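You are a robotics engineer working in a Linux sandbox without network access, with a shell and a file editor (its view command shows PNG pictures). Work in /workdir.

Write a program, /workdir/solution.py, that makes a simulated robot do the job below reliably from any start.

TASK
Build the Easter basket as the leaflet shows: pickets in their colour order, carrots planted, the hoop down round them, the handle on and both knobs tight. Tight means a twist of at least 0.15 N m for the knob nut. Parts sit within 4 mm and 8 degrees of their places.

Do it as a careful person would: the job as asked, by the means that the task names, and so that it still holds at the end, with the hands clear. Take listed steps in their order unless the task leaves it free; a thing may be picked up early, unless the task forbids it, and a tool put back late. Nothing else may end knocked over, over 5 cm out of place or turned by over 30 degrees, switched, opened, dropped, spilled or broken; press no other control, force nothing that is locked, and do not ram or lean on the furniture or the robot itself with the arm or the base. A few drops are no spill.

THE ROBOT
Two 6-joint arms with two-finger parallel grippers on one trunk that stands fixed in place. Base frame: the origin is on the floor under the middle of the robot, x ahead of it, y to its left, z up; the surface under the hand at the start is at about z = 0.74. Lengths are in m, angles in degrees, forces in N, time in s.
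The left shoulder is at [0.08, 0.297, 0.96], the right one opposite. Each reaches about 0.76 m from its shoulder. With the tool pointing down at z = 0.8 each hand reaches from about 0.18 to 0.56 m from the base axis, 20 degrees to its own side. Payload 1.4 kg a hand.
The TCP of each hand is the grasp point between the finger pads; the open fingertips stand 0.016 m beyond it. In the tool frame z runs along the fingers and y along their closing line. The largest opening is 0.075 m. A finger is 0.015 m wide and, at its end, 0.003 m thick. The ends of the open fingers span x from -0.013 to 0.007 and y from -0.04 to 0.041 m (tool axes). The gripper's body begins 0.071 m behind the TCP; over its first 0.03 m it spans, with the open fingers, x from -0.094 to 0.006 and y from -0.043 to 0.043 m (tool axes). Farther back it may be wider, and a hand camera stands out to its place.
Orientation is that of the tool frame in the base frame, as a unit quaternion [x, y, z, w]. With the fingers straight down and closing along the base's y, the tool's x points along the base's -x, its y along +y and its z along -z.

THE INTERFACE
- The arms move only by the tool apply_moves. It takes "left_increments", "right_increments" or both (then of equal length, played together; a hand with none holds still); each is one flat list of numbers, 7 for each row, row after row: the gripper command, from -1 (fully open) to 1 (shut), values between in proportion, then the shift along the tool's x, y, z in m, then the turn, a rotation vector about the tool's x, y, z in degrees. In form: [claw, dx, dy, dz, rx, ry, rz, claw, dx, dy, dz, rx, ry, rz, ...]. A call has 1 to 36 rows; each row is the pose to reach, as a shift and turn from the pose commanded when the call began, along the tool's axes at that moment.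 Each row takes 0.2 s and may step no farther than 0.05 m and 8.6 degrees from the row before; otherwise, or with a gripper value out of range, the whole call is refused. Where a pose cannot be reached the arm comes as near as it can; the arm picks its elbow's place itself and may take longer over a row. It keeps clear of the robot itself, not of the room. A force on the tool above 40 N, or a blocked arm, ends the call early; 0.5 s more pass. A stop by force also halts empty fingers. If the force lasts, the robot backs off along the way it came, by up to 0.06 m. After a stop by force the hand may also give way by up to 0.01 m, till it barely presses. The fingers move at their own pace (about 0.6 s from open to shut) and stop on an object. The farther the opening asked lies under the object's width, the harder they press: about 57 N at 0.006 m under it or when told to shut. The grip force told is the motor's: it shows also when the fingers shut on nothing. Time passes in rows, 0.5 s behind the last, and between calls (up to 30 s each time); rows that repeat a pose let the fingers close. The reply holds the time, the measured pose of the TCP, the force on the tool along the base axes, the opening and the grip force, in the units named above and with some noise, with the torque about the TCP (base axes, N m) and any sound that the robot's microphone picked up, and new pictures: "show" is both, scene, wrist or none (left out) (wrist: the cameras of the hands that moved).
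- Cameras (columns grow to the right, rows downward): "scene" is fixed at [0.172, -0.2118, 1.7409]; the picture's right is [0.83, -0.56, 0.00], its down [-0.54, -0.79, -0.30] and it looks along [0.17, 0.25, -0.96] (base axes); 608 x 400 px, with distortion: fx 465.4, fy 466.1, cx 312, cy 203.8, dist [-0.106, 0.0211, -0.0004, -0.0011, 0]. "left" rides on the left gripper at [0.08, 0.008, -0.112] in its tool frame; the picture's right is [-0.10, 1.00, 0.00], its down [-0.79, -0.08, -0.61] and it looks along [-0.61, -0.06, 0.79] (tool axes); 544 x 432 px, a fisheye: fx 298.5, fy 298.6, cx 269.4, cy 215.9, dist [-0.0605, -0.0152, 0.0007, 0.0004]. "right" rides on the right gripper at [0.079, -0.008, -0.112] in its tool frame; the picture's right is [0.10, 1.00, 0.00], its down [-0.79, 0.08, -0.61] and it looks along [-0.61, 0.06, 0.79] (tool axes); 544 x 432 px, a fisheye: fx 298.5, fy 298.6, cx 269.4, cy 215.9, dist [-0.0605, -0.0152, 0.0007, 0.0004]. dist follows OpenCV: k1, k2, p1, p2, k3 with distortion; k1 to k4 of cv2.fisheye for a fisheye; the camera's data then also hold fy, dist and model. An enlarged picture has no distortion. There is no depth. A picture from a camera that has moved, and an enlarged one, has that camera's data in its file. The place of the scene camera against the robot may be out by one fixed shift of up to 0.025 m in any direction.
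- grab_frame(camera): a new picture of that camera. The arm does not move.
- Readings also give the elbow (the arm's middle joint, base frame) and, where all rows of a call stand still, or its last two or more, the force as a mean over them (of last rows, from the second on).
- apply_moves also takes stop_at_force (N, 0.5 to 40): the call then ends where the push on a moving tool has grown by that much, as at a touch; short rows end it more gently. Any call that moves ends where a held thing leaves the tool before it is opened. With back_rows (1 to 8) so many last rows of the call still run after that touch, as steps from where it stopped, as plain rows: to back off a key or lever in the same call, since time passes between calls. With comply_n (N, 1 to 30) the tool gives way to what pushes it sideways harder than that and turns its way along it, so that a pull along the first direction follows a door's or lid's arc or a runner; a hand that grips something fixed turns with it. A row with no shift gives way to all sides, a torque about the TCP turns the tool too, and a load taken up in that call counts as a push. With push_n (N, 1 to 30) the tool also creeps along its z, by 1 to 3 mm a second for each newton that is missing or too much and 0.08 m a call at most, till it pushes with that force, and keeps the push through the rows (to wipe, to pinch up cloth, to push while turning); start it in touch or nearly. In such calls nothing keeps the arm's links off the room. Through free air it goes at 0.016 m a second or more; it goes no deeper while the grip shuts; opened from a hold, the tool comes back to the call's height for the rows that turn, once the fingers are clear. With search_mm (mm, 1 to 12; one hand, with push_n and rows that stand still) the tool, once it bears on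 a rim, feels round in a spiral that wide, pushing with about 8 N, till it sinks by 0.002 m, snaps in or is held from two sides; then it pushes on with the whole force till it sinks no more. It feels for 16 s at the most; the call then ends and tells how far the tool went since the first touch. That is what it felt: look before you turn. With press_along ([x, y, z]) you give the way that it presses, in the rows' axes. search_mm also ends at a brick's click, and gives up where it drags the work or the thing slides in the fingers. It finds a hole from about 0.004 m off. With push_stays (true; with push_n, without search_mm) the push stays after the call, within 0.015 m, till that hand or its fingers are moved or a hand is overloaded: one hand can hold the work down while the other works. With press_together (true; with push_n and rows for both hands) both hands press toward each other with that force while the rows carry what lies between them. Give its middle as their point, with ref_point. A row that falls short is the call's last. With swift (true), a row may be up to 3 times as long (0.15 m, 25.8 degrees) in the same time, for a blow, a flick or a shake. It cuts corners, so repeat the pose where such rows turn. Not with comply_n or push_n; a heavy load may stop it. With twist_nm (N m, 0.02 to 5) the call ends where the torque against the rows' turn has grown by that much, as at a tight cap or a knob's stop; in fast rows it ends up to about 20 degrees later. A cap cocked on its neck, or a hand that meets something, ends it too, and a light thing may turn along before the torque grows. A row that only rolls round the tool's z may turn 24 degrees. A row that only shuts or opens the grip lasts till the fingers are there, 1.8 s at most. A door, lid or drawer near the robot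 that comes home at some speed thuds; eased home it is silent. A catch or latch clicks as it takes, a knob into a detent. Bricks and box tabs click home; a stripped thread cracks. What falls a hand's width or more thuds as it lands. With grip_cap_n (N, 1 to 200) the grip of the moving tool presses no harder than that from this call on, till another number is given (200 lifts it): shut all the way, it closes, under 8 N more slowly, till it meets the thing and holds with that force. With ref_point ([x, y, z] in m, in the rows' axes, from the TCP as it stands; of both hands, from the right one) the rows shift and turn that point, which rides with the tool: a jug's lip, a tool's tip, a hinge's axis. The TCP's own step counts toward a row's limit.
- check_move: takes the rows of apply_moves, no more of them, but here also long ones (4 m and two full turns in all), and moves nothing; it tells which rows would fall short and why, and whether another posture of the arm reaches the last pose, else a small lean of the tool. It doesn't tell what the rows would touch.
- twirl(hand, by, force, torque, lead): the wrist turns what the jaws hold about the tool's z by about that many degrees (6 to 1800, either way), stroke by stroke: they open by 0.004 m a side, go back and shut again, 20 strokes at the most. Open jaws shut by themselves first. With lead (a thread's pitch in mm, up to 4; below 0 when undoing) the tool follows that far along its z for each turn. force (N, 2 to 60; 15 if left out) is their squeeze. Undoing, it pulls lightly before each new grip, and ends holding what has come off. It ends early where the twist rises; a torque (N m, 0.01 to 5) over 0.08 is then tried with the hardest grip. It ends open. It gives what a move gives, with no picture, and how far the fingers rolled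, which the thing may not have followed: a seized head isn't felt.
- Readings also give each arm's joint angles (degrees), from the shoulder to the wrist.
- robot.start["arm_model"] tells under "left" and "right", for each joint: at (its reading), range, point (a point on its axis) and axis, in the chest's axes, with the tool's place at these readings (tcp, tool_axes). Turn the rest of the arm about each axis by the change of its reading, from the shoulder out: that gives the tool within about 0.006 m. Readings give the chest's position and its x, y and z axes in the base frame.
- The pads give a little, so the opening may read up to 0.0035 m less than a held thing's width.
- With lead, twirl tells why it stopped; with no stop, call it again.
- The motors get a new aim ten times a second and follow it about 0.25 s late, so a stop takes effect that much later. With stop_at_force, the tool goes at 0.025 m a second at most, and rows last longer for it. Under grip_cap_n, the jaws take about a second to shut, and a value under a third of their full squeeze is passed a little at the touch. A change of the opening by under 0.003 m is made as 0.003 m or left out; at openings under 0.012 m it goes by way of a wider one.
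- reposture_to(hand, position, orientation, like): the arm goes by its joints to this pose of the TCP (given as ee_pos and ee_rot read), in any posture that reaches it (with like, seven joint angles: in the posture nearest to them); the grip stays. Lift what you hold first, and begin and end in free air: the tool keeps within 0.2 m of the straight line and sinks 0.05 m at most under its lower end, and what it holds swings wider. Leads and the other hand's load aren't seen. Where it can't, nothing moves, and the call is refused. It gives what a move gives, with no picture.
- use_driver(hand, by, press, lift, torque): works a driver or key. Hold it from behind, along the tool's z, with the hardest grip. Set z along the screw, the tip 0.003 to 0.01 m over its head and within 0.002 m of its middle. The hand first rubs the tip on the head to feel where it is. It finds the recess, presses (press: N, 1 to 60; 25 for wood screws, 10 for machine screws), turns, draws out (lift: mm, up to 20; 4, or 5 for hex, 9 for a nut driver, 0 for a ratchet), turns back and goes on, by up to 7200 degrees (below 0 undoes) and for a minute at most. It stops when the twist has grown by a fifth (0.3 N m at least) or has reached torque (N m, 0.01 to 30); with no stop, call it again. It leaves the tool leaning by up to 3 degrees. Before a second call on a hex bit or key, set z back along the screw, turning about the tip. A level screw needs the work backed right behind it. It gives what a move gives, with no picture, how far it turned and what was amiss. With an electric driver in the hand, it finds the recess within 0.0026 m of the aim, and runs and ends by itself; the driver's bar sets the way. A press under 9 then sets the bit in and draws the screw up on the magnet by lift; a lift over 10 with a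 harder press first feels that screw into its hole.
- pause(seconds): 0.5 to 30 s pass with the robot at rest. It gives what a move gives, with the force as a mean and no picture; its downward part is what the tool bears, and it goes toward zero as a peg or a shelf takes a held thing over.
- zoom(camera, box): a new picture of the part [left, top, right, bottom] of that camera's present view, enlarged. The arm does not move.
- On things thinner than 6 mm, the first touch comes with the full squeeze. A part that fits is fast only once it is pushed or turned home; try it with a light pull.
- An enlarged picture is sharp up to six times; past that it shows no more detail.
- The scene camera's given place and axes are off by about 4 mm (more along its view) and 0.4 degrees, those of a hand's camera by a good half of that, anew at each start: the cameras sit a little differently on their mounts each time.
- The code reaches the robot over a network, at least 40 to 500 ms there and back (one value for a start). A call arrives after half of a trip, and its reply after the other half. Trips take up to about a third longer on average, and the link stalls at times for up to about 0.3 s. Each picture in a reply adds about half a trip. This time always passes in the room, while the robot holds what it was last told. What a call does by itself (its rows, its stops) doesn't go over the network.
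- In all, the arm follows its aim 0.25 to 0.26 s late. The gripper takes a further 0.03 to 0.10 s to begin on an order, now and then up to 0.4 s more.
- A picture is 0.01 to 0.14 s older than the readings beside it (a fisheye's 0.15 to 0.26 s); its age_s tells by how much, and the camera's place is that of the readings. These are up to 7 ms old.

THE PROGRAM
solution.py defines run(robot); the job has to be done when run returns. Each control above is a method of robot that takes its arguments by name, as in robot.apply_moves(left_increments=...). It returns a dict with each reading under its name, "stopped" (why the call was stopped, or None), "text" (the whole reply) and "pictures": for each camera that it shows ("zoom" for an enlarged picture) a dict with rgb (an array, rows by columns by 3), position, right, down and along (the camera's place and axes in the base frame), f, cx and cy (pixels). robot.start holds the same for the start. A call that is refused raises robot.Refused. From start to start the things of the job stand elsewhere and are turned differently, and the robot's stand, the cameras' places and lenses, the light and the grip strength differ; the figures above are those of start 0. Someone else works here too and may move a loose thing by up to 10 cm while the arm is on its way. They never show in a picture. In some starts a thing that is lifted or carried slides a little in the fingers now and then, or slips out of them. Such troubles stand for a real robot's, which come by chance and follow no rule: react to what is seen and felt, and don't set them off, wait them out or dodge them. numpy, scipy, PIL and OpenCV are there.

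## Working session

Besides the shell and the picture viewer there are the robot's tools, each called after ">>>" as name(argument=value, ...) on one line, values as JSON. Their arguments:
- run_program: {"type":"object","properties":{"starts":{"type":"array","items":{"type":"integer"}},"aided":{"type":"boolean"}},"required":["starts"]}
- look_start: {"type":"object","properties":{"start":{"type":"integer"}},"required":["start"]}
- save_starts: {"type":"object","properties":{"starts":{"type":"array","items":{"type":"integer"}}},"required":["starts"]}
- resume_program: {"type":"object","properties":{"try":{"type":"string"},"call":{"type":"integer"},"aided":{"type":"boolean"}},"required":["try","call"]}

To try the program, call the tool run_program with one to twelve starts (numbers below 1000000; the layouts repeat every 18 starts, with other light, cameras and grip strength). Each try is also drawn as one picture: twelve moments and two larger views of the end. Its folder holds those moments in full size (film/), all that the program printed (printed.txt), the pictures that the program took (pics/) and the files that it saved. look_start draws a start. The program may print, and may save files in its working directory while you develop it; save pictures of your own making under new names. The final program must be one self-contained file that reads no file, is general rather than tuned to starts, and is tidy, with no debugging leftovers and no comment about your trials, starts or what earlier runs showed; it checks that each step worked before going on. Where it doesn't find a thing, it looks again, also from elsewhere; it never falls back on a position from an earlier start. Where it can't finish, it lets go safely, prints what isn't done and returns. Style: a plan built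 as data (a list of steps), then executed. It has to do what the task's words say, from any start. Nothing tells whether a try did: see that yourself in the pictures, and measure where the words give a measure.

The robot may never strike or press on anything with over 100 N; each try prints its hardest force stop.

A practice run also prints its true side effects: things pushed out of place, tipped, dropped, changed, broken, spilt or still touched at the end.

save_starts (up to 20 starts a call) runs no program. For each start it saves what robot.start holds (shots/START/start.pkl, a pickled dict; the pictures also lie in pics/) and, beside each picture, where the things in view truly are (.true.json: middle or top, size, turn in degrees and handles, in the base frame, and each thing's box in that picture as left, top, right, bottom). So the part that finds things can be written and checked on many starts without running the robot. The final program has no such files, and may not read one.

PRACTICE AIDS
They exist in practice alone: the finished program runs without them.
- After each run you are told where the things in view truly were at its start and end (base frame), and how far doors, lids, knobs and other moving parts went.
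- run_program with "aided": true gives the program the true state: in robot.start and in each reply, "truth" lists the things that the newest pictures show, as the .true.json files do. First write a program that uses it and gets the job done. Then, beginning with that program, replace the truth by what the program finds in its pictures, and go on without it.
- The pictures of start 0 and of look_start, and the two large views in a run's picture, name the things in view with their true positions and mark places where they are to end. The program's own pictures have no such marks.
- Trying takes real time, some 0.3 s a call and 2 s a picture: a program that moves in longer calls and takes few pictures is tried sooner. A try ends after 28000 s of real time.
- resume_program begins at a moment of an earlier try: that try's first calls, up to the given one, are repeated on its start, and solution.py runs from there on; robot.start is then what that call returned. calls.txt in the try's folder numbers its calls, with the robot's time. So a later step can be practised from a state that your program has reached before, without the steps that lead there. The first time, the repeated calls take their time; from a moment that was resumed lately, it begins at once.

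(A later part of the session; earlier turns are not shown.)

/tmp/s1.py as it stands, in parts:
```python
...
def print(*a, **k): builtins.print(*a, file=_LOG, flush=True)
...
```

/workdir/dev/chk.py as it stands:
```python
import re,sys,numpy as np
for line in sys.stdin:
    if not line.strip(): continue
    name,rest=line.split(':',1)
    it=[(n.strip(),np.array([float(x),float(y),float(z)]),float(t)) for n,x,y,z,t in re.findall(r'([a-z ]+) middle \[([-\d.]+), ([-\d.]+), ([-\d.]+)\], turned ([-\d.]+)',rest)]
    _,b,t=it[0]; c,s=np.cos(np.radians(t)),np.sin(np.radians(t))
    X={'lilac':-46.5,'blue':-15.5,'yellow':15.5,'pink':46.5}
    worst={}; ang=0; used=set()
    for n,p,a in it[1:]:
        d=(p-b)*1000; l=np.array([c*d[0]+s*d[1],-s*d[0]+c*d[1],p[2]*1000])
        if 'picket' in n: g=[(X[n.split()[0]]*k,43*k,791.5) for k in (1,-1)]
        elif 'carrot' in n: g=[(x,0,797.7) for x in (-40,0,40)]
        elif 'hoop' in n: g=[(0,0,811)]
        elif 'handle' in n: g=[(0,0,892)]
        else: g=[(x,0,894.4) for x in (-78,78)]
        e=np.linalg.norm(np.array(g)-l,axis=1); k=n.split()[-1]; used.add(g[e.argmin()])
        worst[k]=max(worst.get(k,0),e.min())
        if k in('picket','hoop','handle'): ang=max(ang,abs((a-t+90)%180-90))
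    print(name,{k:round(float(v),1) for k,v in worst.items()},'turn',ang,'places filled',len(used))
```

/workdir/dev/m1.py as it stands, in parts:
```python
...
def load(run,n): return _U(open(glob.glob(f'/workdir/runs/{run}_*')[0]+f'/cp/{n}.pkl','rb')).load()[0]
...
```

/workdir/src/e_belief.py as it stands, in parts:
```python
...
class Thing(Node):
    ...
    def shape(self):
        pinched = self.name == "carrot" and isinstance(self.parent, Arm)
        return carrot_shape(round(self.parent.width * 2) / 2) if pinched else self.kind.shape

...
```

```bash
cd /workdir && python3 dev/chk.py <<'E'
2153: basket base middle [0.428, -0.155, 0.816], turned 85.0 degrees; pink picket middle [0.389, -0.104, 0.791], turned -95.0 degrees; yellow picket middle [0.469, -0.174, 0.791], turned -95.0 degrees; blue picket middle [0.384, -0.166, 0.791], turned -95.0 degrees; lilac picket middle [0.475, -0.112, 0.791], turned -95.0 degrees; lilac picket middle [0.384, -0.197, 0.791], turned -95.0 degrees; blue picket middle [0.472, -0.143, 0.791], turned -95.0 degrees; yellow picket middle [0.387, -0.135, 0.791], turned -95.0 degrees; pink picket middle [0.467, -0.205, 0.791], turned 85.0 degrees; felt carrot middle [0.432, -0.115, 0.798], turned 144.0 degrees; felt carrot middle [0.428, -0.155, 0.798], turned -94.0 degrees; felt carrot middle [0.425, -0.195, 0.798], turned 130.0 degrees; basket hoop middle [0.428, -0.155, 0.811], turned 85.0 degrees; basket handle middle [0.428, -0.155, 0.892], turned 85.0 degrees; knob nut middle [0.435, -0.077, 0.894], turned 154.0 degrees; knob nut middle [0.421, -0.233, 0.894], turned 154.0 degrees
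2155: basket base middle [0.352, -0.008, 0.816], turned 115.0 degrees; pink picket middle [0.41, -0.032, 0.791], turned 115.0 degrees; yellow picket middle [0.396, -0.005, 0.791], turned 115.0 degrees; blue picket middle [0.385, 0.024, 0.791], turned -65.0 degrees; lilac picket middle [0.372, 0.052, 0.791], turned -65.0 degrees; lilac picket middle [0.332, -0.068, 0.791], turned 115.0 degrees; blue picket middle [0.319, -0.04, 0.791], turned -65.0 degrees; yellow picket middle [0.307, -0.012, 0.791], turned -65.0 degrees; pink picket middle [0.293, 0.016, 0.791], turned -65.0 degrees; felt carrot middle [0.369, -0.044, 0.798], turned 24.0 degrees; felt carrot middle [0.352, -0.008, 0.798], turned -155.0 degrees; felt carrot middle [0.335, 0.028, 0.798], turned -82.0 degrees; basket hoop middle [0.351, -0.008, 0.811], turned 115.0 degrees; basket handle middle [0.353, -0.008, 0.892], turned -65.0 degrees; knob nut middle [0.319, 0.062, 0.894], turned 82.0 degrees; knob nut middle [0.385, -0.079, 0.894], turned -82.0 degrees
2158: basket base middle [0.414, -0.142, 0.816], turned 46.0 degrees; pink picket middle [0.411, -0.204, 0.791], turned 46.0 degrees; yellow picket middle [0.394, -0.101, 0.791], turned -134.0 degrees; blue picket middle [0.454, -0.159, 0.791], turned 46.0 degrees; lilac picket middle [0.351, -0.145, 0.791], turned -134.0 degrees; lilac picket middle [0.477, -0.139, 0.791], turned 47.0 degrees; blue picket middle [0.373, -0.123, 0.791], turned -134.0 degrees; yellow picket middle [0.433, -0.182, 0.791], turned 46.0 degrees; pink picket middle [0.415, -0.079, 0.791], turned -134.0 degrees; felt carrot middle [0.414, -0.142, 0.798], turned -30.0 degrees; felt carrot middle [0.387, -0.17, 0.798], turned 31.0 degrees; felt carrot middle [0.442, -0.114, 0.798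], turned 150.0 degrees; basket hoop middle [0.414, -0.143, 0.811], turned -134.0 degrees; basket handle middle [0.415, -0.142, 0.892], turned -134.0 degrees; knob nut middle [0.468, -0.086, 0.894], turned 30.0 degrees; knob nut middle [0.36, -0.198, 0.894], turned 3.0 degrees
2159: basket base middle [0.395, -0.032, 0.816], turned -90.0 degrees; pink picket middle [0.352, 0.014, 0.791], turned -90.0 degrees; yellow picket middle [0.438, -0.047, 0.791], turned -90.0 degrees; blue picket middle [0.352, -0.048, 0.791], turned -90.0 degrees; lilac picket middle [0.438, 0.015, 0.791], turned -90.0 degrees; lilac picket middle [0.352, -0.079, 0.791], turned -89.0 degrees; blue picket middle [0.438, -0.016, 0.791], turned 91.0 degrees; yellow picket middle [0.352, -0.017, 0.791], turned -90.0 degrees; pink picket middle [0.436, -0.078, 0.791], turned -90.0 degrees; felt carrot middle [0.394, 0.008, 0.798], turned -178.0 degrees; felt carrot middle [0.396, -0.072, 0.798], turned -58.0 degrees; felt carrot middle [0.395, -0.032, 0.798], turned 77.0 degrees; basket hoop middle [0.395, -0.032, 0.811], turned 90.0 degrees; basket handle middle [0.395, -0.032, 0.892], turned -90.0 degrees; knob nut middle [0.395, -0.11, 0.894], turned -28.0 degrees; knob nut middle [0.395, 0.046, 0.894], turned 110.0 degrees
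2160: basket base middle [0.46, 0.103, 0.816], turned -114.0 degrees; pink picket middle [0.442, 0.162, 0.791], turned 66.0 degrees; yellow picket middle [0.429, 0.133, 0.791], turned -114.0 degrees; blue picket middle [0.505, 0.099, 0.791], turned 66.0 degrees; lilac picket middle [0.518, 0.127, 0.791], turned 66.0 degrees; lilac picket middle [0.404, 0.077, 0.791], turned -114.0 degrees; blue picket middle [0.416, 0.105, 0.791], turned -114.0 degrees; yellow picket middle [0.493, 0.071, 0.791], turned 66.0 degrees; pink picket middle [0.48, 0.043, 0.791], turned -114.0 degrees; felt carrot middle [0.46, 0.103, 0.798], turned 96.0 degrees; felt carrot middle [0.476, 0.139, 0.798], turned 159.0 degrees; felt carrot middle [0.443, 0.066, 0.798], turned -55.0 degrees; basket hoop middle [0.46, 0.102, 0.811], turned -114.0 degrees; basket handle middle [0.46, 0.102, 0.892], turned 66.0 degrees; knob nut middle [0.428, 0.032, 0.894], turned -102.0 degrees; knob nut middle [0.492, 0.174, 0.894], turned 95.0 degrees
2161: basket base middle [0.395, -0.066, 0.816], turned -79.0 degrees; pink picket middle [0.344, -0.028, 0.791], turned -79.0 degrees; yellow picket middle [0.44, -0.072, 0.791], turned -79.0 degrees; blue picket middle [0.356, -0.089, 0.791], turned -79.0 degrees; lilac picket middle [0.362, -0.119, 0.791], turned -79.0 degrees; lilac picket middle [0.426, -0.012, 0.791], turned -79.0 degrees; blue picket middle [0.432, -0.043, 0.791], turned -79.0 degrees; yellow picket middle [0.35, -0.058, 0.791], turned -79.0 degrees; pink picket middle [0.445, -0.103, 0.791], turned -79.0 degrees; felt carrot middle [0.394, -0.065, 0.798], turned 114.0 degrees; felt carrot middle [0.387, -0.026, 0.798], turned -139.0 degrees; felt carrot middle [0.403, -0.105, 0.798], turned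 -20.0 degrees; basket hoop middle [0.394, -0.065, 0.811], turned -79.0 degrees; basket handle middle [0.394, -0.066, 0.892], turned -79.0 degrees; knob nut middle [0.38, 0.011, 0.894], turned -107.0 degrees; knob nut middle [0.41, -0.142, 0.894], turned -70.0 degrees
2167: basket base middle [0.42, 0.035, 0.816], turned -104.0 degrees; pink picket middle [0.389, 0.091, 0.791], turned -104.0 degrees; yellow picket middle [0.456, 0.011, 0.791], turned 76.0 degrees; blue picket middle [0.375, 0.03, 0.791], turned -104.0 degrees; lilac picket middle [0.367, 0.0, 0.791], turned -104.0 degrees; lilac picket middle [0.472, 0.07, 0.791], turned -104.0 degrees; blue picket middle [0.465, 0.04, 0.791], turned -104.0 degrees; yellow picket middle [0.382, 0.061, 0.791], turned -104.0 degrees; pink picket middle [0.449, -0.02, 0.791], turned -104.0 degrees; felt carrot middle [0.42, 0.036, 0.798], turned 62.0 degrees; felt carrot middle [0.411, -0.004, 0.798], turned -44.0 degrees; felt carrot middle [0.429, 0.074, 0.798], turned -89.0 degrees; basket hoop middle [0.419, 0.036, 0.811], turned -104.0 degrees; basket handle middle [0.42, 0.036, 0.892], turned 76.0 degrees; knob nut middle [0.438, 0.111, 0.894], turned 73.0 degrees; knob nut middle [0.401, -0.041, 0.894], turned -103.0 degrees
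2168: basket base middle [0.443, -0.199, 0.816], turned 87.0 degrees; pink picket middle [0.403, -0.151, 0.791], turned -93.0 degrees; yellow picket middle [0.485, -0.217, 0.791], turned 87.0 degrees; blue picket middle [0.399, -0.212, 0.791], turned -93.0 degrees; lilac picket middle [0.488, -0.155, 0.791], turned -93.0 degrees; lilac picket middle [0.397, -0.243, 0.791], turned -93.0 degrees; blue picket middle [0.487, -0.186, 0.791], turned -93.0 degrees; yellow picket middle [0.401, -0.181, 0.791], turned -93.0 degrees; pink picket middle [0.483, -0.248, 0.791], turned -92.0 degrees; felt carrot middle [0.445, -0.16, 0.798], turned 177.0 degrees; felt carrot middle [0.443, -0.199, 0.798], turned -153.0 degrees; felt carrot middle [0.441, -0.239, 0.798], turned 132.0 degrees; basket hoop middle [0.442, -0.2, 0.811], turned 87.0 degrees; basket handle middle [0.443, -0.2, 0.892], turned 87.0 degrees; knob nut middle [0.447, -0.121, 0.894], turned 19.0 degrees; knob nut middle [0.439, -0.277, 0.894], turned -83.0 degrees
E
md5sum solution.py runs/083_start2168/solution.py
for s in 082_start2146 082_start2148 082_start2151 083_start2159 083_start2155 083_start2153; do echo == $s; ls runs/$s/pics | grep png | wc -l; ls runs/$s/pics | grep png | awk -F_ '{print $2}' | sort | uniq -c | tr '\n' ' '; echo; awk '{print $4}' runs/$s/calls.txt | sort | uniq -c | tr '\n' ' '; echo; done; ls runs/082_start2146/pics | head -8; cat runs/082_start2146/pics/$(ls runs/082_start2146/pics | grep json | head -1) | cut -c1-400; grep -v "apply_moves$\|zoom$\|grab_frame$\|check_move$" runs/08[23]_*/calls.txt | head -20
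```

```text
2153 {'picket': 3.0, 'carrot': 0.6, 'hoop': 0.0, 'handle': 0.0, 'nut': 0.5} turn 0 places filled 15
2155 {'picket': 2.0, 'carrot': 0.4, 'hoop': 1.0, 'handle': 1.0, 'nut': 0.8} turn 0 places filled 15
2158 {'picket': 2.5, 'carrot': 1.1, 'hoop': 1.0, 'handle': 1.0, 'nut': 0.5} turn 1.0 places filled 15
2159 {'picket': 2.1, 'carrot': 1.0, 'hoop': 0.0, 'handle': 0.0, 'nut': 0.4} turn 1.0 places filled 15
2160 {'picket': 2.6, 'carrot': 0.9, 'hoop': 1.0, 'handle': 1.0, 'nut': 0.5} turn 0 places filled 15
2161 {'picket': 2.4, 'carrot': 1.4, 'hoop': 1.4, 'handle': 1.0, 'nut': 0.7} turn 0 places filled 15
2167 {'picket': 2.5, 'carrot': 1.0, 'hoop': 1.4, 'handle': 1.0, 'nut': 1.0} turn 0 places filled 15
2168 {'picket': 1.0, 'carrot': 1.0, 'hoop': 1.4, 'handle': 1.0, 'nut': 0.4} turn 1.0 places filled 15
8049c28067cb05869230d3b225be5853  solution.py
8049c28067cb05869230d3b225be5853  runs/083_start2168/solution.py
== 082_start2146
298
     89 left.png      28 right.png       1 scene.png     180 zoom.png 
    617 apply_moves      13 check_move     115 grab_frame       1 reposture_to     180 zoom 
== 082_start2148
319
     55 left.png      78 right.png       1 scene.png     185 zoom.png 
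    642 apply_moves      15 check_move     131 grab_frame     185 zoom 
== 082_start2151
365
     73 left.png      72 right.png       1 scene.png     219 zoom.png 
    723 apply_moves      16 check_move     143 grab_frame     219 zoom 
== 083_start2159
311
     74 left.png      43 right.png       1 scene.png     193 zoom.png 
    624 apply_moves      16 check_move     115 grab_frame     193 zoom 
== 083_start2155
285
     82 left.png      35 right.png       1 scene.png     167 zoom.png 
    595 apply_moves      17 check_move     115 grab_frame       2 reposture_to     167 zoom 
== 083_start2153
287
     77 left.png      41 right.png       1 scene.png     168 zoom.png 
    562 apply_moves      10 check_move     116 grab_frame     168 zoom 
000_left.json
000_left.png
000_right.json
000_right.png
000_scene.json
000_scene.png
004_zoom.json
004_zoom.png
{"position": [0.2108, 0.2761, 1.0729], "right": [0.0968, 0.9953, -0.0103], "down": [0.7718, -0.0685, 0.6321], "along": [0.6284, -0.0692, -0.7747], "f": 298.5, "cx": 269.4, "cy": 215.9, "fy": 298.6, "dist": [-0.0605, -0.0152, 0.0007, 0.0004], "model": "fisheye", "age_s": 0.203}
runs/082_start2146/calls.txt:139 270.5 s reposture_to
runs/083_start2155/calls.txt:86 183.2 s reposture_to
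runs/083_start2155/calls.txt:115 270.6 s reposture_to
runs/083_start2161/calls.txt:218 401.1 s reposture_to
```

```bash
cd /workdir && python3 - <<'E'
import json,glob,os
for s in ('082_start2146','082_start2148','082_start2151','083_start2159','083_start2155','083_start2153'):
    rows=[]
    for f in sorted(glob.glob(f'runs/{s}/pics/*.json'),key=lambda f:int(os.path.basename(f).split('_')[0])):
        j=json.load(open(f)); n,c=os.path.basename(f)[:-5].split('_')[:2]
        rows.append((int(n),c,j['position']))
    print(s,'scene zooms:',[n for n,c,p in rows if p[2]>1.5 and n>0])
    # a zoom followed at once by a wide view from the same place = a second look
    print('  second looks:',[b[0] for a,b in zip(rows,rows[1:]) if a[1]=='zoom' and b[1]!='zoom' and b[0]==a[0]+1 and max(abs(x-y) for x,y in zip(a[2],b[2]))<0.002])
    print('  last',rows[-1][0])
E
```

```text
082_start2146 scene zooms: [4, 5, 6, 557]
  second looks: []
  last 980
082_start2148 scene zooms: [2, 3, 5, 675]
  second looks: []
  last 1034
082_start2151 scene zooms: [4, 5, 6, 967]
  second looks: [350]
  last 1163
083_start2159 scene zooms: [4, 5, 6]
  second looks: []
  last 1010
083_start2155 scene zooms: [4, 5, 6]
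  second looks: [279]
  last 958
083_start2153 scene zooms: [4, 5, 6]
  second looks: []
  last 913
```

```bash
cd /workdir && cat > dev/around.py <<'E'
import sys,glob,os
run,a,b=sys.argv[1],int(sys.argv[2]),int(sys.argv[3])
print(' '.join(f for f in sorted(glob.glob(f'runs/{run}/pics/*.png'),key=lambda f:int(os.path.basename(f).split('_')[0])) if a<=int(os.path.basename(f).split('_')[0])<=b))
E
cat > dev/grid.py <<'E'
import sys,cv2,numpy as np,os
out,cols,w=sys.argv[1],int(sys.argv[2]),int(sys.argv[3]); ims=[]
for f in sys.argv[4:]:
    im=cv2.imread(f); k=w/max(im.shape[:2]); im=cv2.resize(im,None,fx=k,fy=k,interpolation=cv2.INTER_AREA)
    t=np.zeros((w,w,3),np.uint8); t[:im.shape[0],:im.shape[1]]=im[:w,:w]
    cv2.putText(t,f.split('start')[1].replace('/pics/',' ')[:-4],(3,14),0,0.45,(0,255,255),1); ims.append(t)
ims+=[0*ims[0]]*(-len(ims)%cols)
cv2.imwrite(out,np.vstack([np.hstack(ims[i:i+cols]) for i in range(0,len(ims),cols)]))
E
python3 dev/grid.py v/a.png 5 330 runs/082_start2146/pics/005_zoom.png $(python3 dev/around.py 082_start2146 545 566 | tr ' ' '\n' | tail -9) runs/082_start2148/pics/003_zoom.png $(python3 dev/around.py 082_start2148 660 684 | tr ' ' '\n' | tail -9)
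python3 dev/grid.py v/b.png 5 330 $(python3 dev/around.py 082_start2151 325 362 | tr ' ' '\n' | tail -15) runs/082_start2151/pics/005_zoom.png $(python3 dev/around.py 082_start2151 950 976 | tr ' ' '\n' | tail -9)
```

```text
(no output)
```

View /workdir/v/a.png

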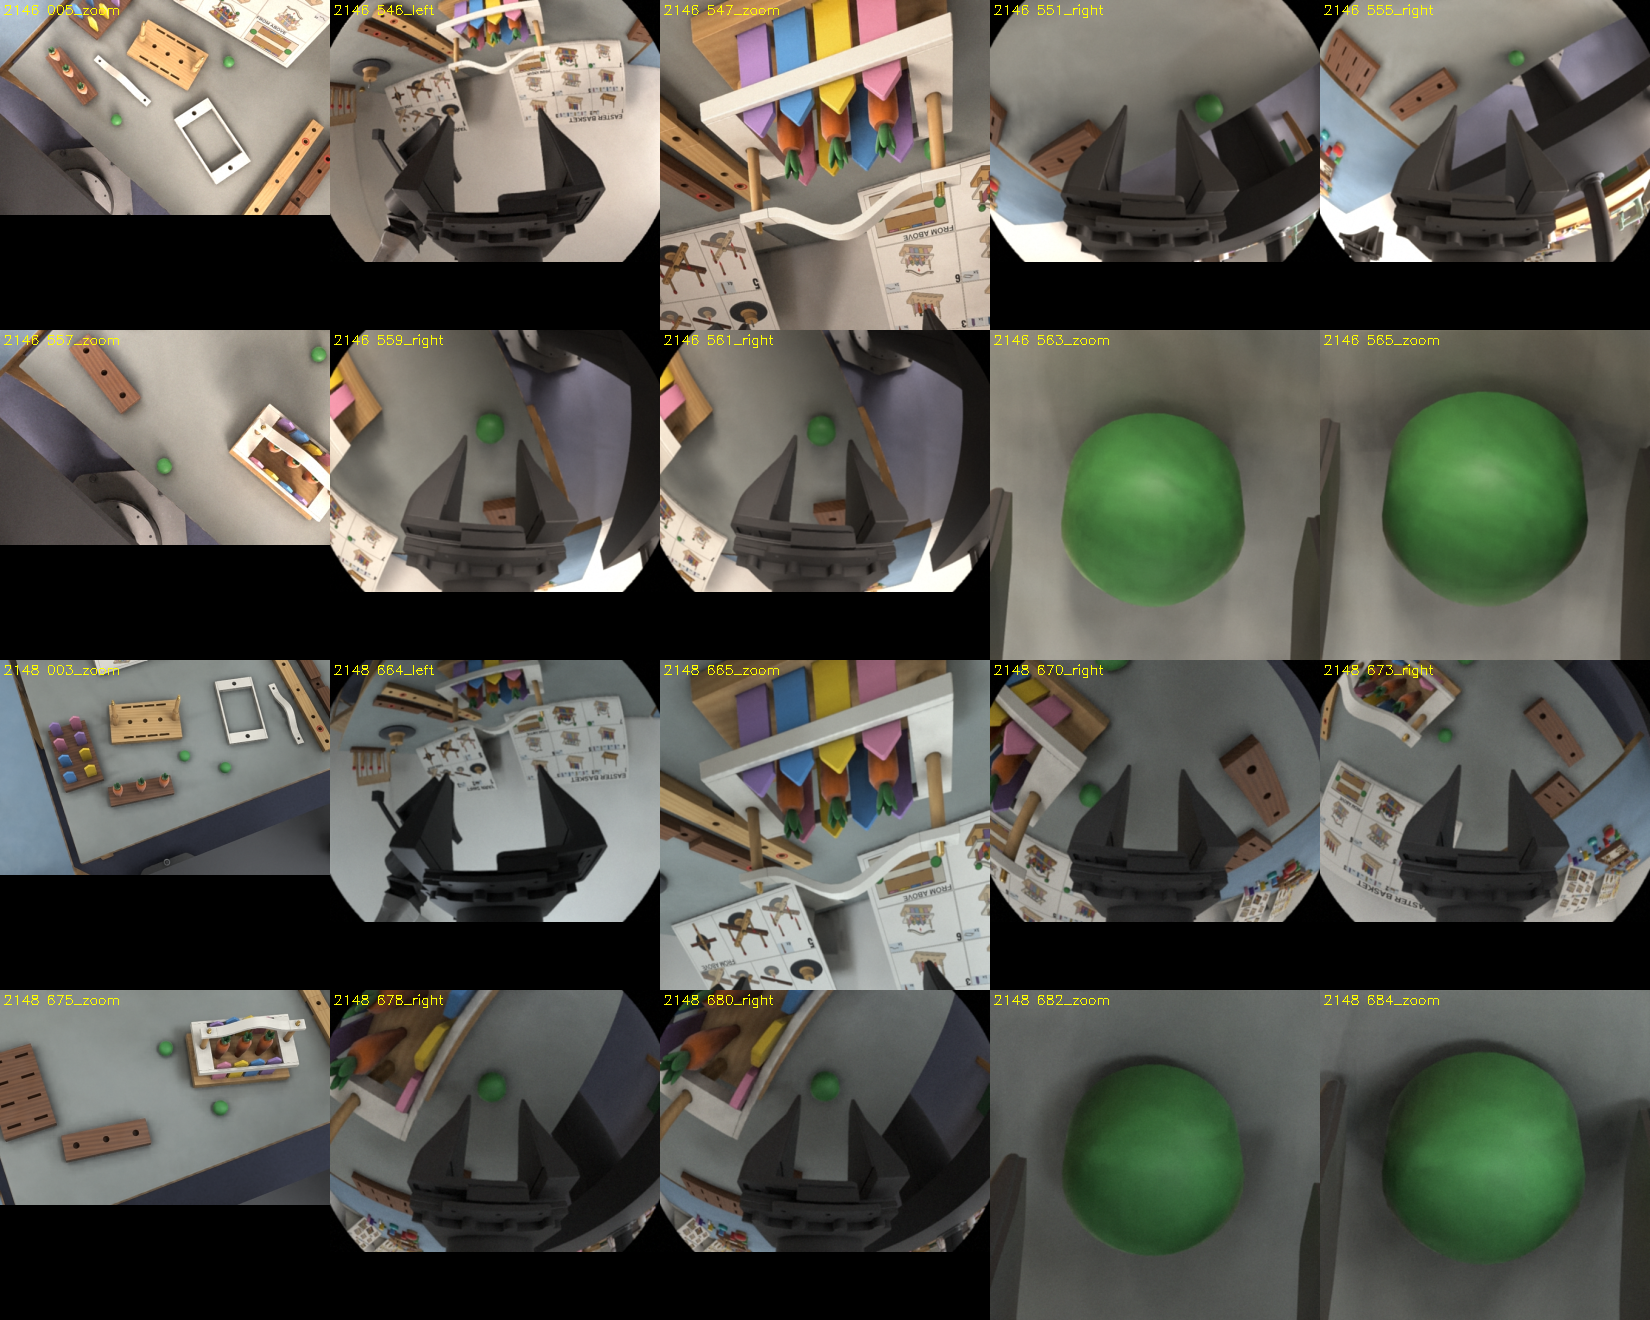

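View /workdir/v/b.png

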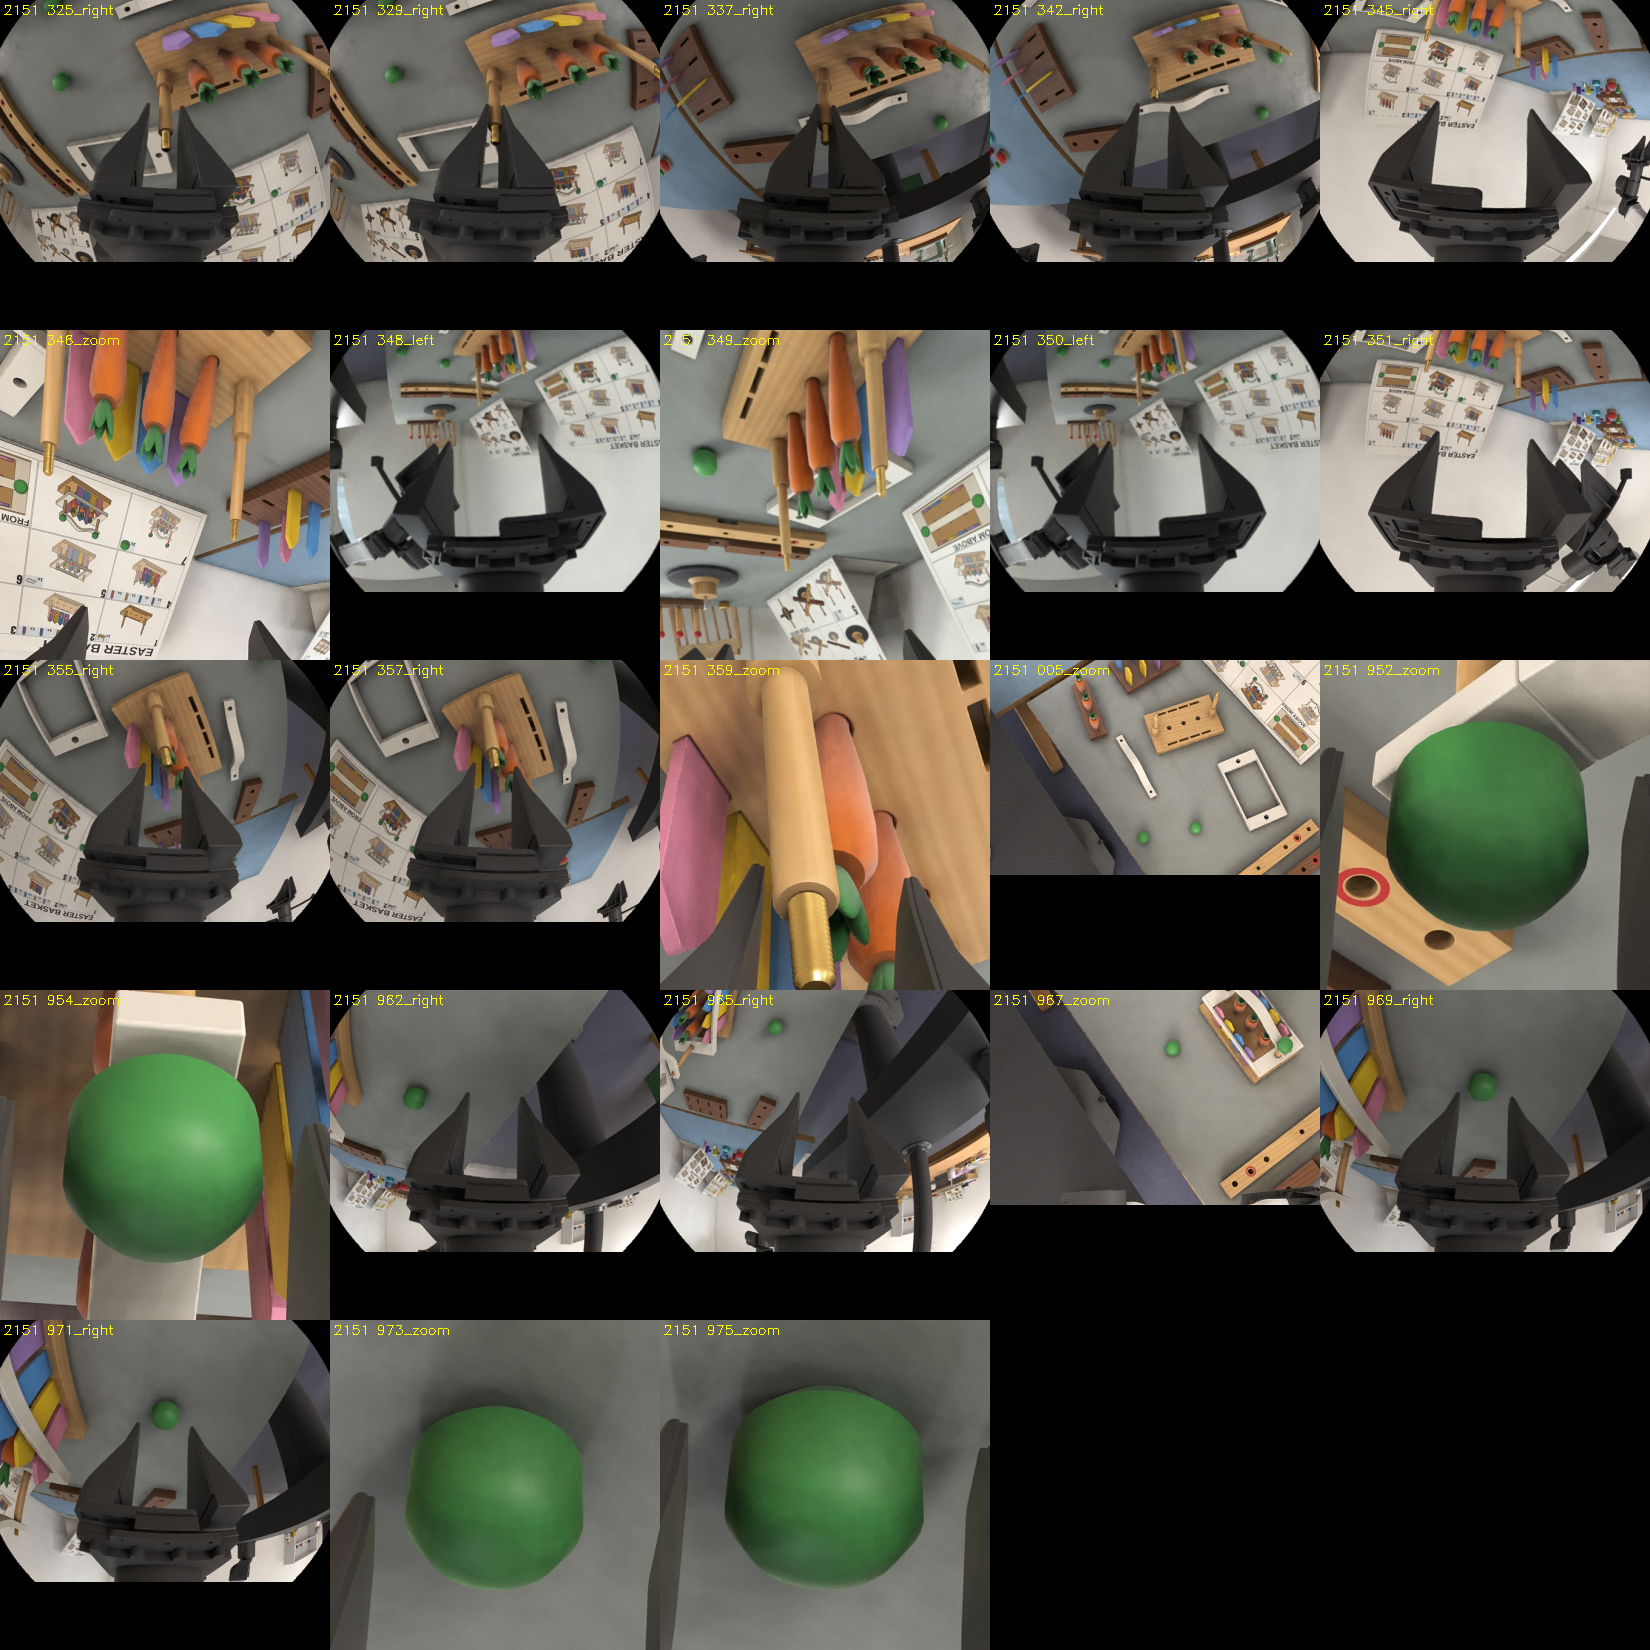

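```bash
cd /workdir && python3 - <<'E'
import json,glob,os
for s in ('083_start2159',):
    rows=[]
    for f in sorted(glob.glob(f'runs/{s}/pics/*.json'),key=lambda f:int(os.path.basename(f).split('_')[0])):
        j=json.load(open(f)); n,c=os.path.basename(f)[:-5].split('_')[:2]
        rows.append((int(n),c,j['position']))
    print(' '.join(f'{n}{c[0]}' for n,c,p in rows if n<700))
E
sed -n '78,90p;108,118p' runs/083_start2155/calls.txt | tr '\n' ';'; echo; sed -n '132,143p' runs/082_start2146/calls.txt | tr '\n' ';'; echo;  sed -n '212,222p' runs/083_start2161/calls.txt | tr '\n' ';'; echo
python3 dev/around.py 083_start2155 70 135 | sed 's#runs/083_start2155/pics/##g'
```

```text
0l 0s 0r 4z 5z 6z 9r 11r 14r 18l 20l 23l 28l 31l 33l 38l 41l 47l 50l 52l 54z 57z 61l 63z 66l 71z 72z 76z 77z 84l 90l 92z 94z 98l 99z 102l 106z 107z 111z 112z 121l 125l 127z 129z 133l 134z 137l 141z 142z 149l 153l 155z 157z 162l 163z 167l 171z 172z 176z 177z 183l 186l 187z 189r 190z 195l 197z 199z 204l 205z 207l 212z 213z 220l 224l 226l 228z 230z 233l 234z 236l 241z 242z 249l 252l 253z 256r 257z 261l 264l 266z 268z 271l 272z 274l 279z 280z 287l 290l 291z 294r 295z 296l 297r 301r 303r 305z 315z 317r 318z 320l 321z 326l 328l 330z 332z 336l 337z 339l 344z 345z 348z 349z 354z 355z 363l 367l 369z 371z 375l 376z 379l 384z 385z 388z 389z 395l 398l 400z 402z 406l 407z 409l 413z 414z 417z 418z 424l 428l 430z 432z 435l 436z 438l 442z 443z 446z 447z 453z 454z 461z 462z 468l 471l 473z 475z 480l 481z 483l 487z 488z 491z 492z 497z 498z 507l 510l 511z 513r 514z 516l 517z 519r 520z 524r 526z 532z 535r 537r 539r 542r 544r 548z 549z 552z 553z 559r 561r 562z 564l 565z 570r 572r 574r 577r 581r 587r 589r 590z 592l 593z 597r 599r 601r 605r 607r 611z 612z 615z 616z 623r 626r 627z 629l 630z 634r 636z 638z 642z 644r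 649z 650z 652z 653z 660r 662r 664z 666z 671z 674z 679z 683z 688z 691z 697z
78 152.8 s grab_frame;79 153.5 s zoom;80 160.6 s apply_moves;81 163.8 s apply_moves;82 164.2 s grab_frame;83 172.7 s apply_moves;84 173.2 s check_move;85 182.0 s apply_moves;86 183.2 s reposture_to;87 194.6 s apply_moves;88 196.0 s apply_moves;89 196.4 s grab_frame;90 205.3 s apply_moves;108 249.3 s apply_moves;109 252.0 s apply_moves;110 252.4 s grab_frame;111 253.3 s zoom;112 261.2 s apply_moves;113 261.6 s grab_frame;114 269.5 s apply_moves;115 270.6 s reposture_to;116 272.7 s apply_moves;117 273.1 s check_move;118 274.5 s apply_moves;
132 246.8 s apply_moves;133 249.2 s apply_moves;134 249.3 s grab_frame;135 249.6 s zoom;136 256.3 s apply_moves;137 256.4 s grab_frame;138 269.8 s apply_moves;139 270.5 s reposture_to;140 273.4 s apply_moves;141 273.4 s check_move;142 274.2 s apply_moves;143 274.3 s zoom;
212 384.9 s zoom;213 392.5 s apply_moves;214 392.7 s grab_frame;215 399.0 s apply_moves;216 399.2 s check_move;217 400.2 s apply_moves;218 401.1 s reposture_to;219 407.0 s apply_moves;220 407.9 s apply_moves;221 408.0 s zoom;222 410.1 s apply_moves;
070_zoom.png 074_zoom.png 075_zoom.png 082_left.png 086_left.png 088_left.png 091_zoom.png 093_zoom.png 098_left.png 099_zoom.png 103_left.png 113_left.png 121_zoom.png 128_left.png 130_left.png 132_zoom.png 135_zoom.png
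```

```bash
cd /workdir && python3 dev/grid.py v/a.png 5 320 $(python3 dev/around.py 083_start2159 280 321 | tr ' ' '\n' | tail -15) $(python3 dev/around.py 083_start2155 86 130 | tr ' ' '\n' | head -10); python3 dev/grid.py v/b.png 4 400 $(ls runs/083_start2160/pics/*.png | sort -t/ -k4 -n | tail -4)
```

```text
(no output)
```

View /workdir/v/a.png

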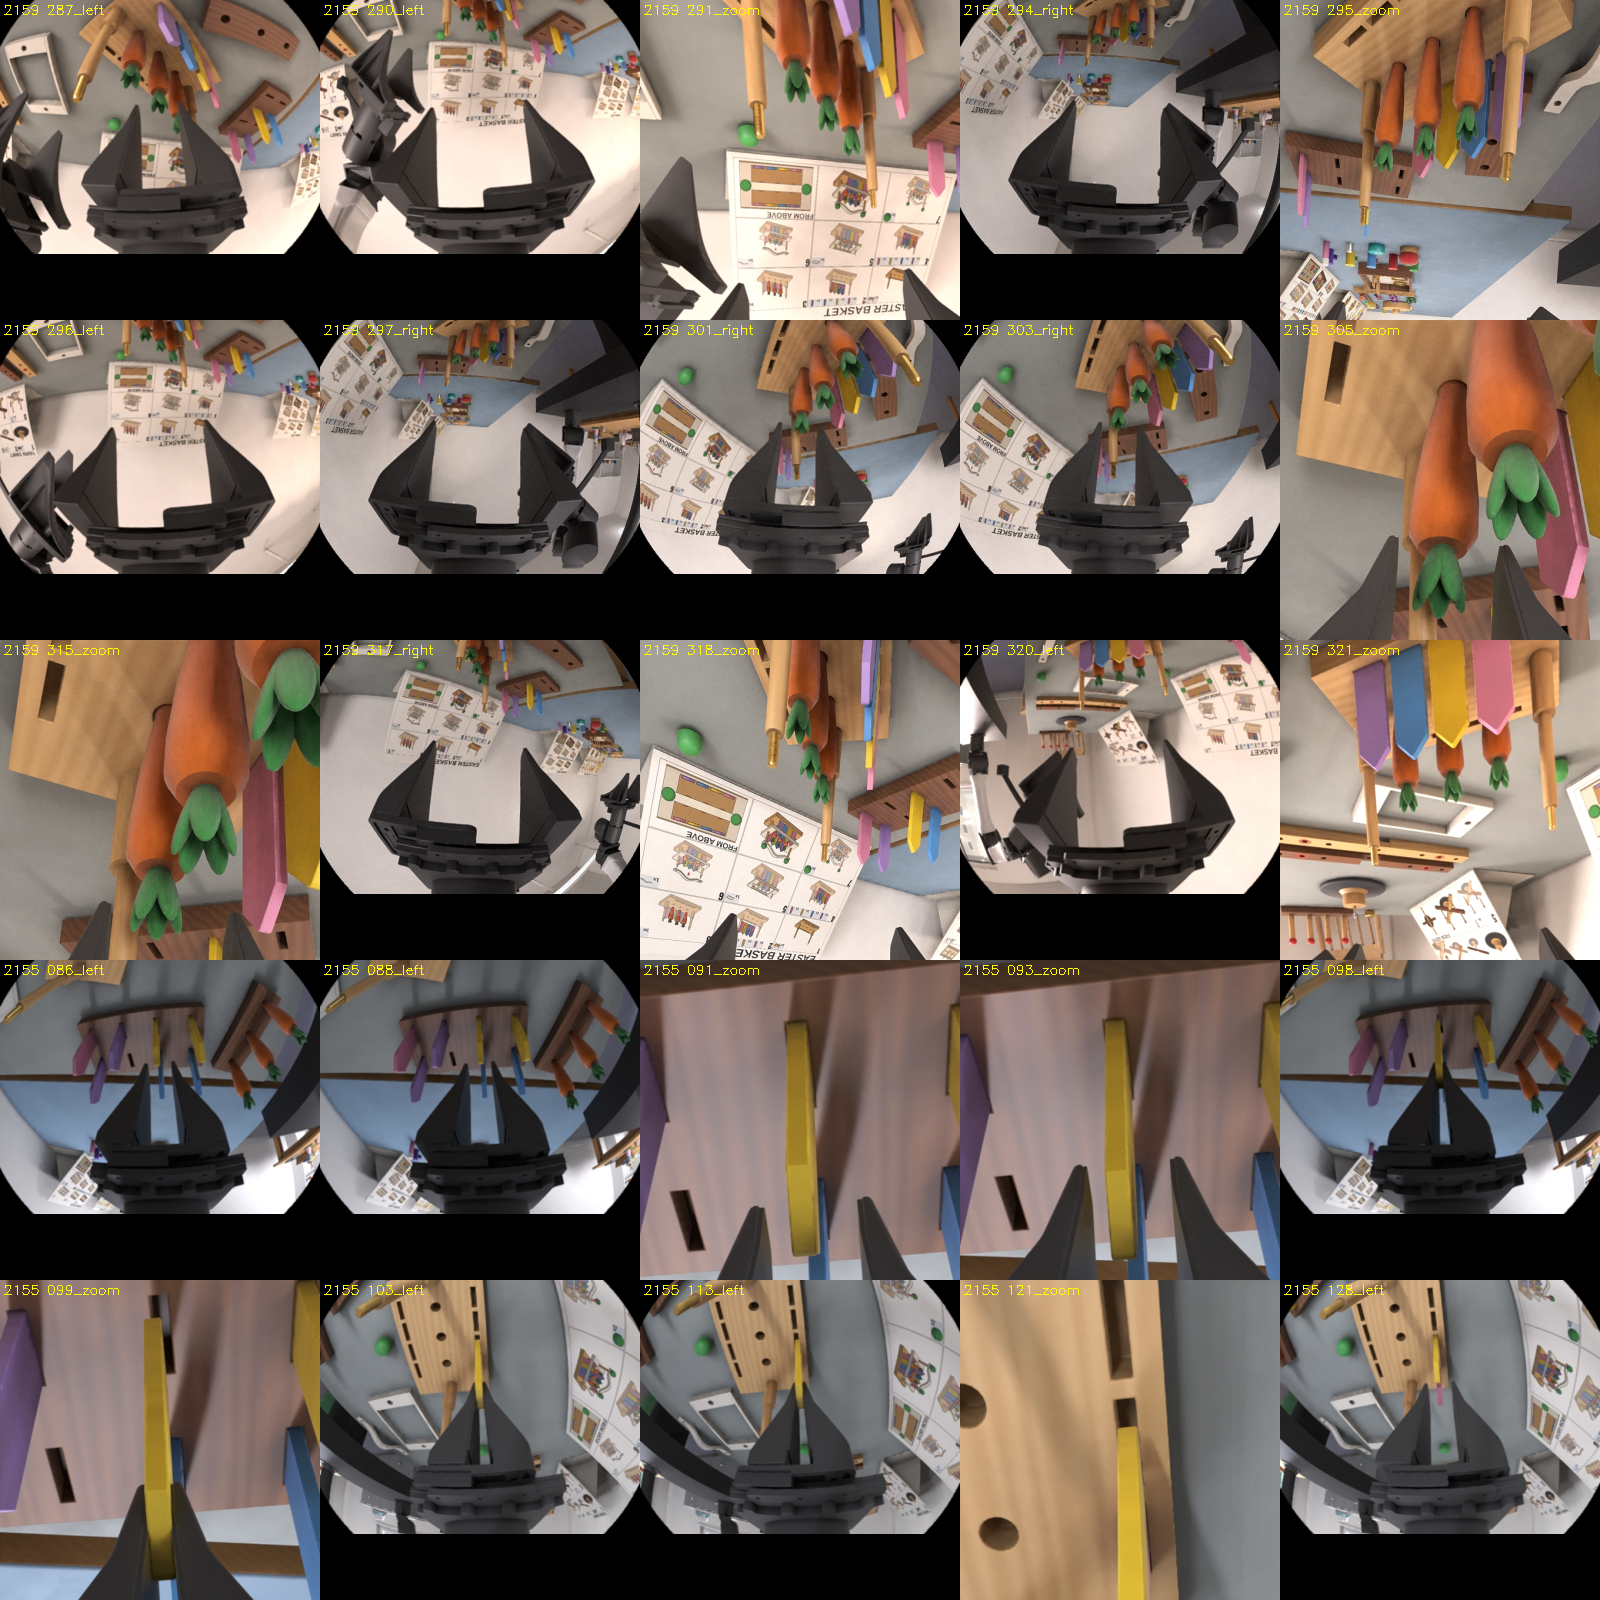

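View /workdir/v/b.png

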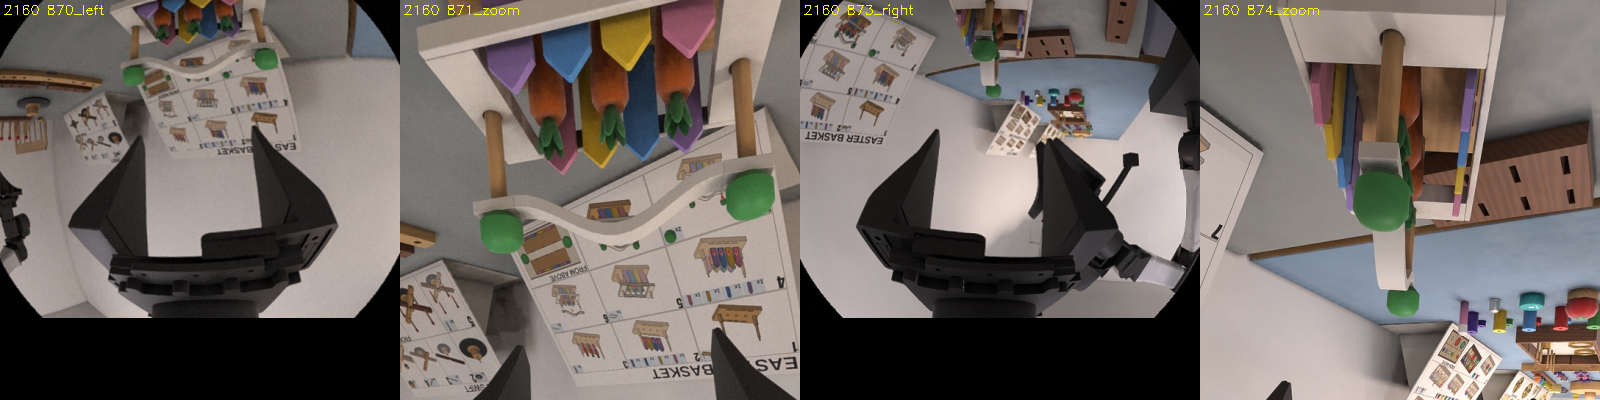

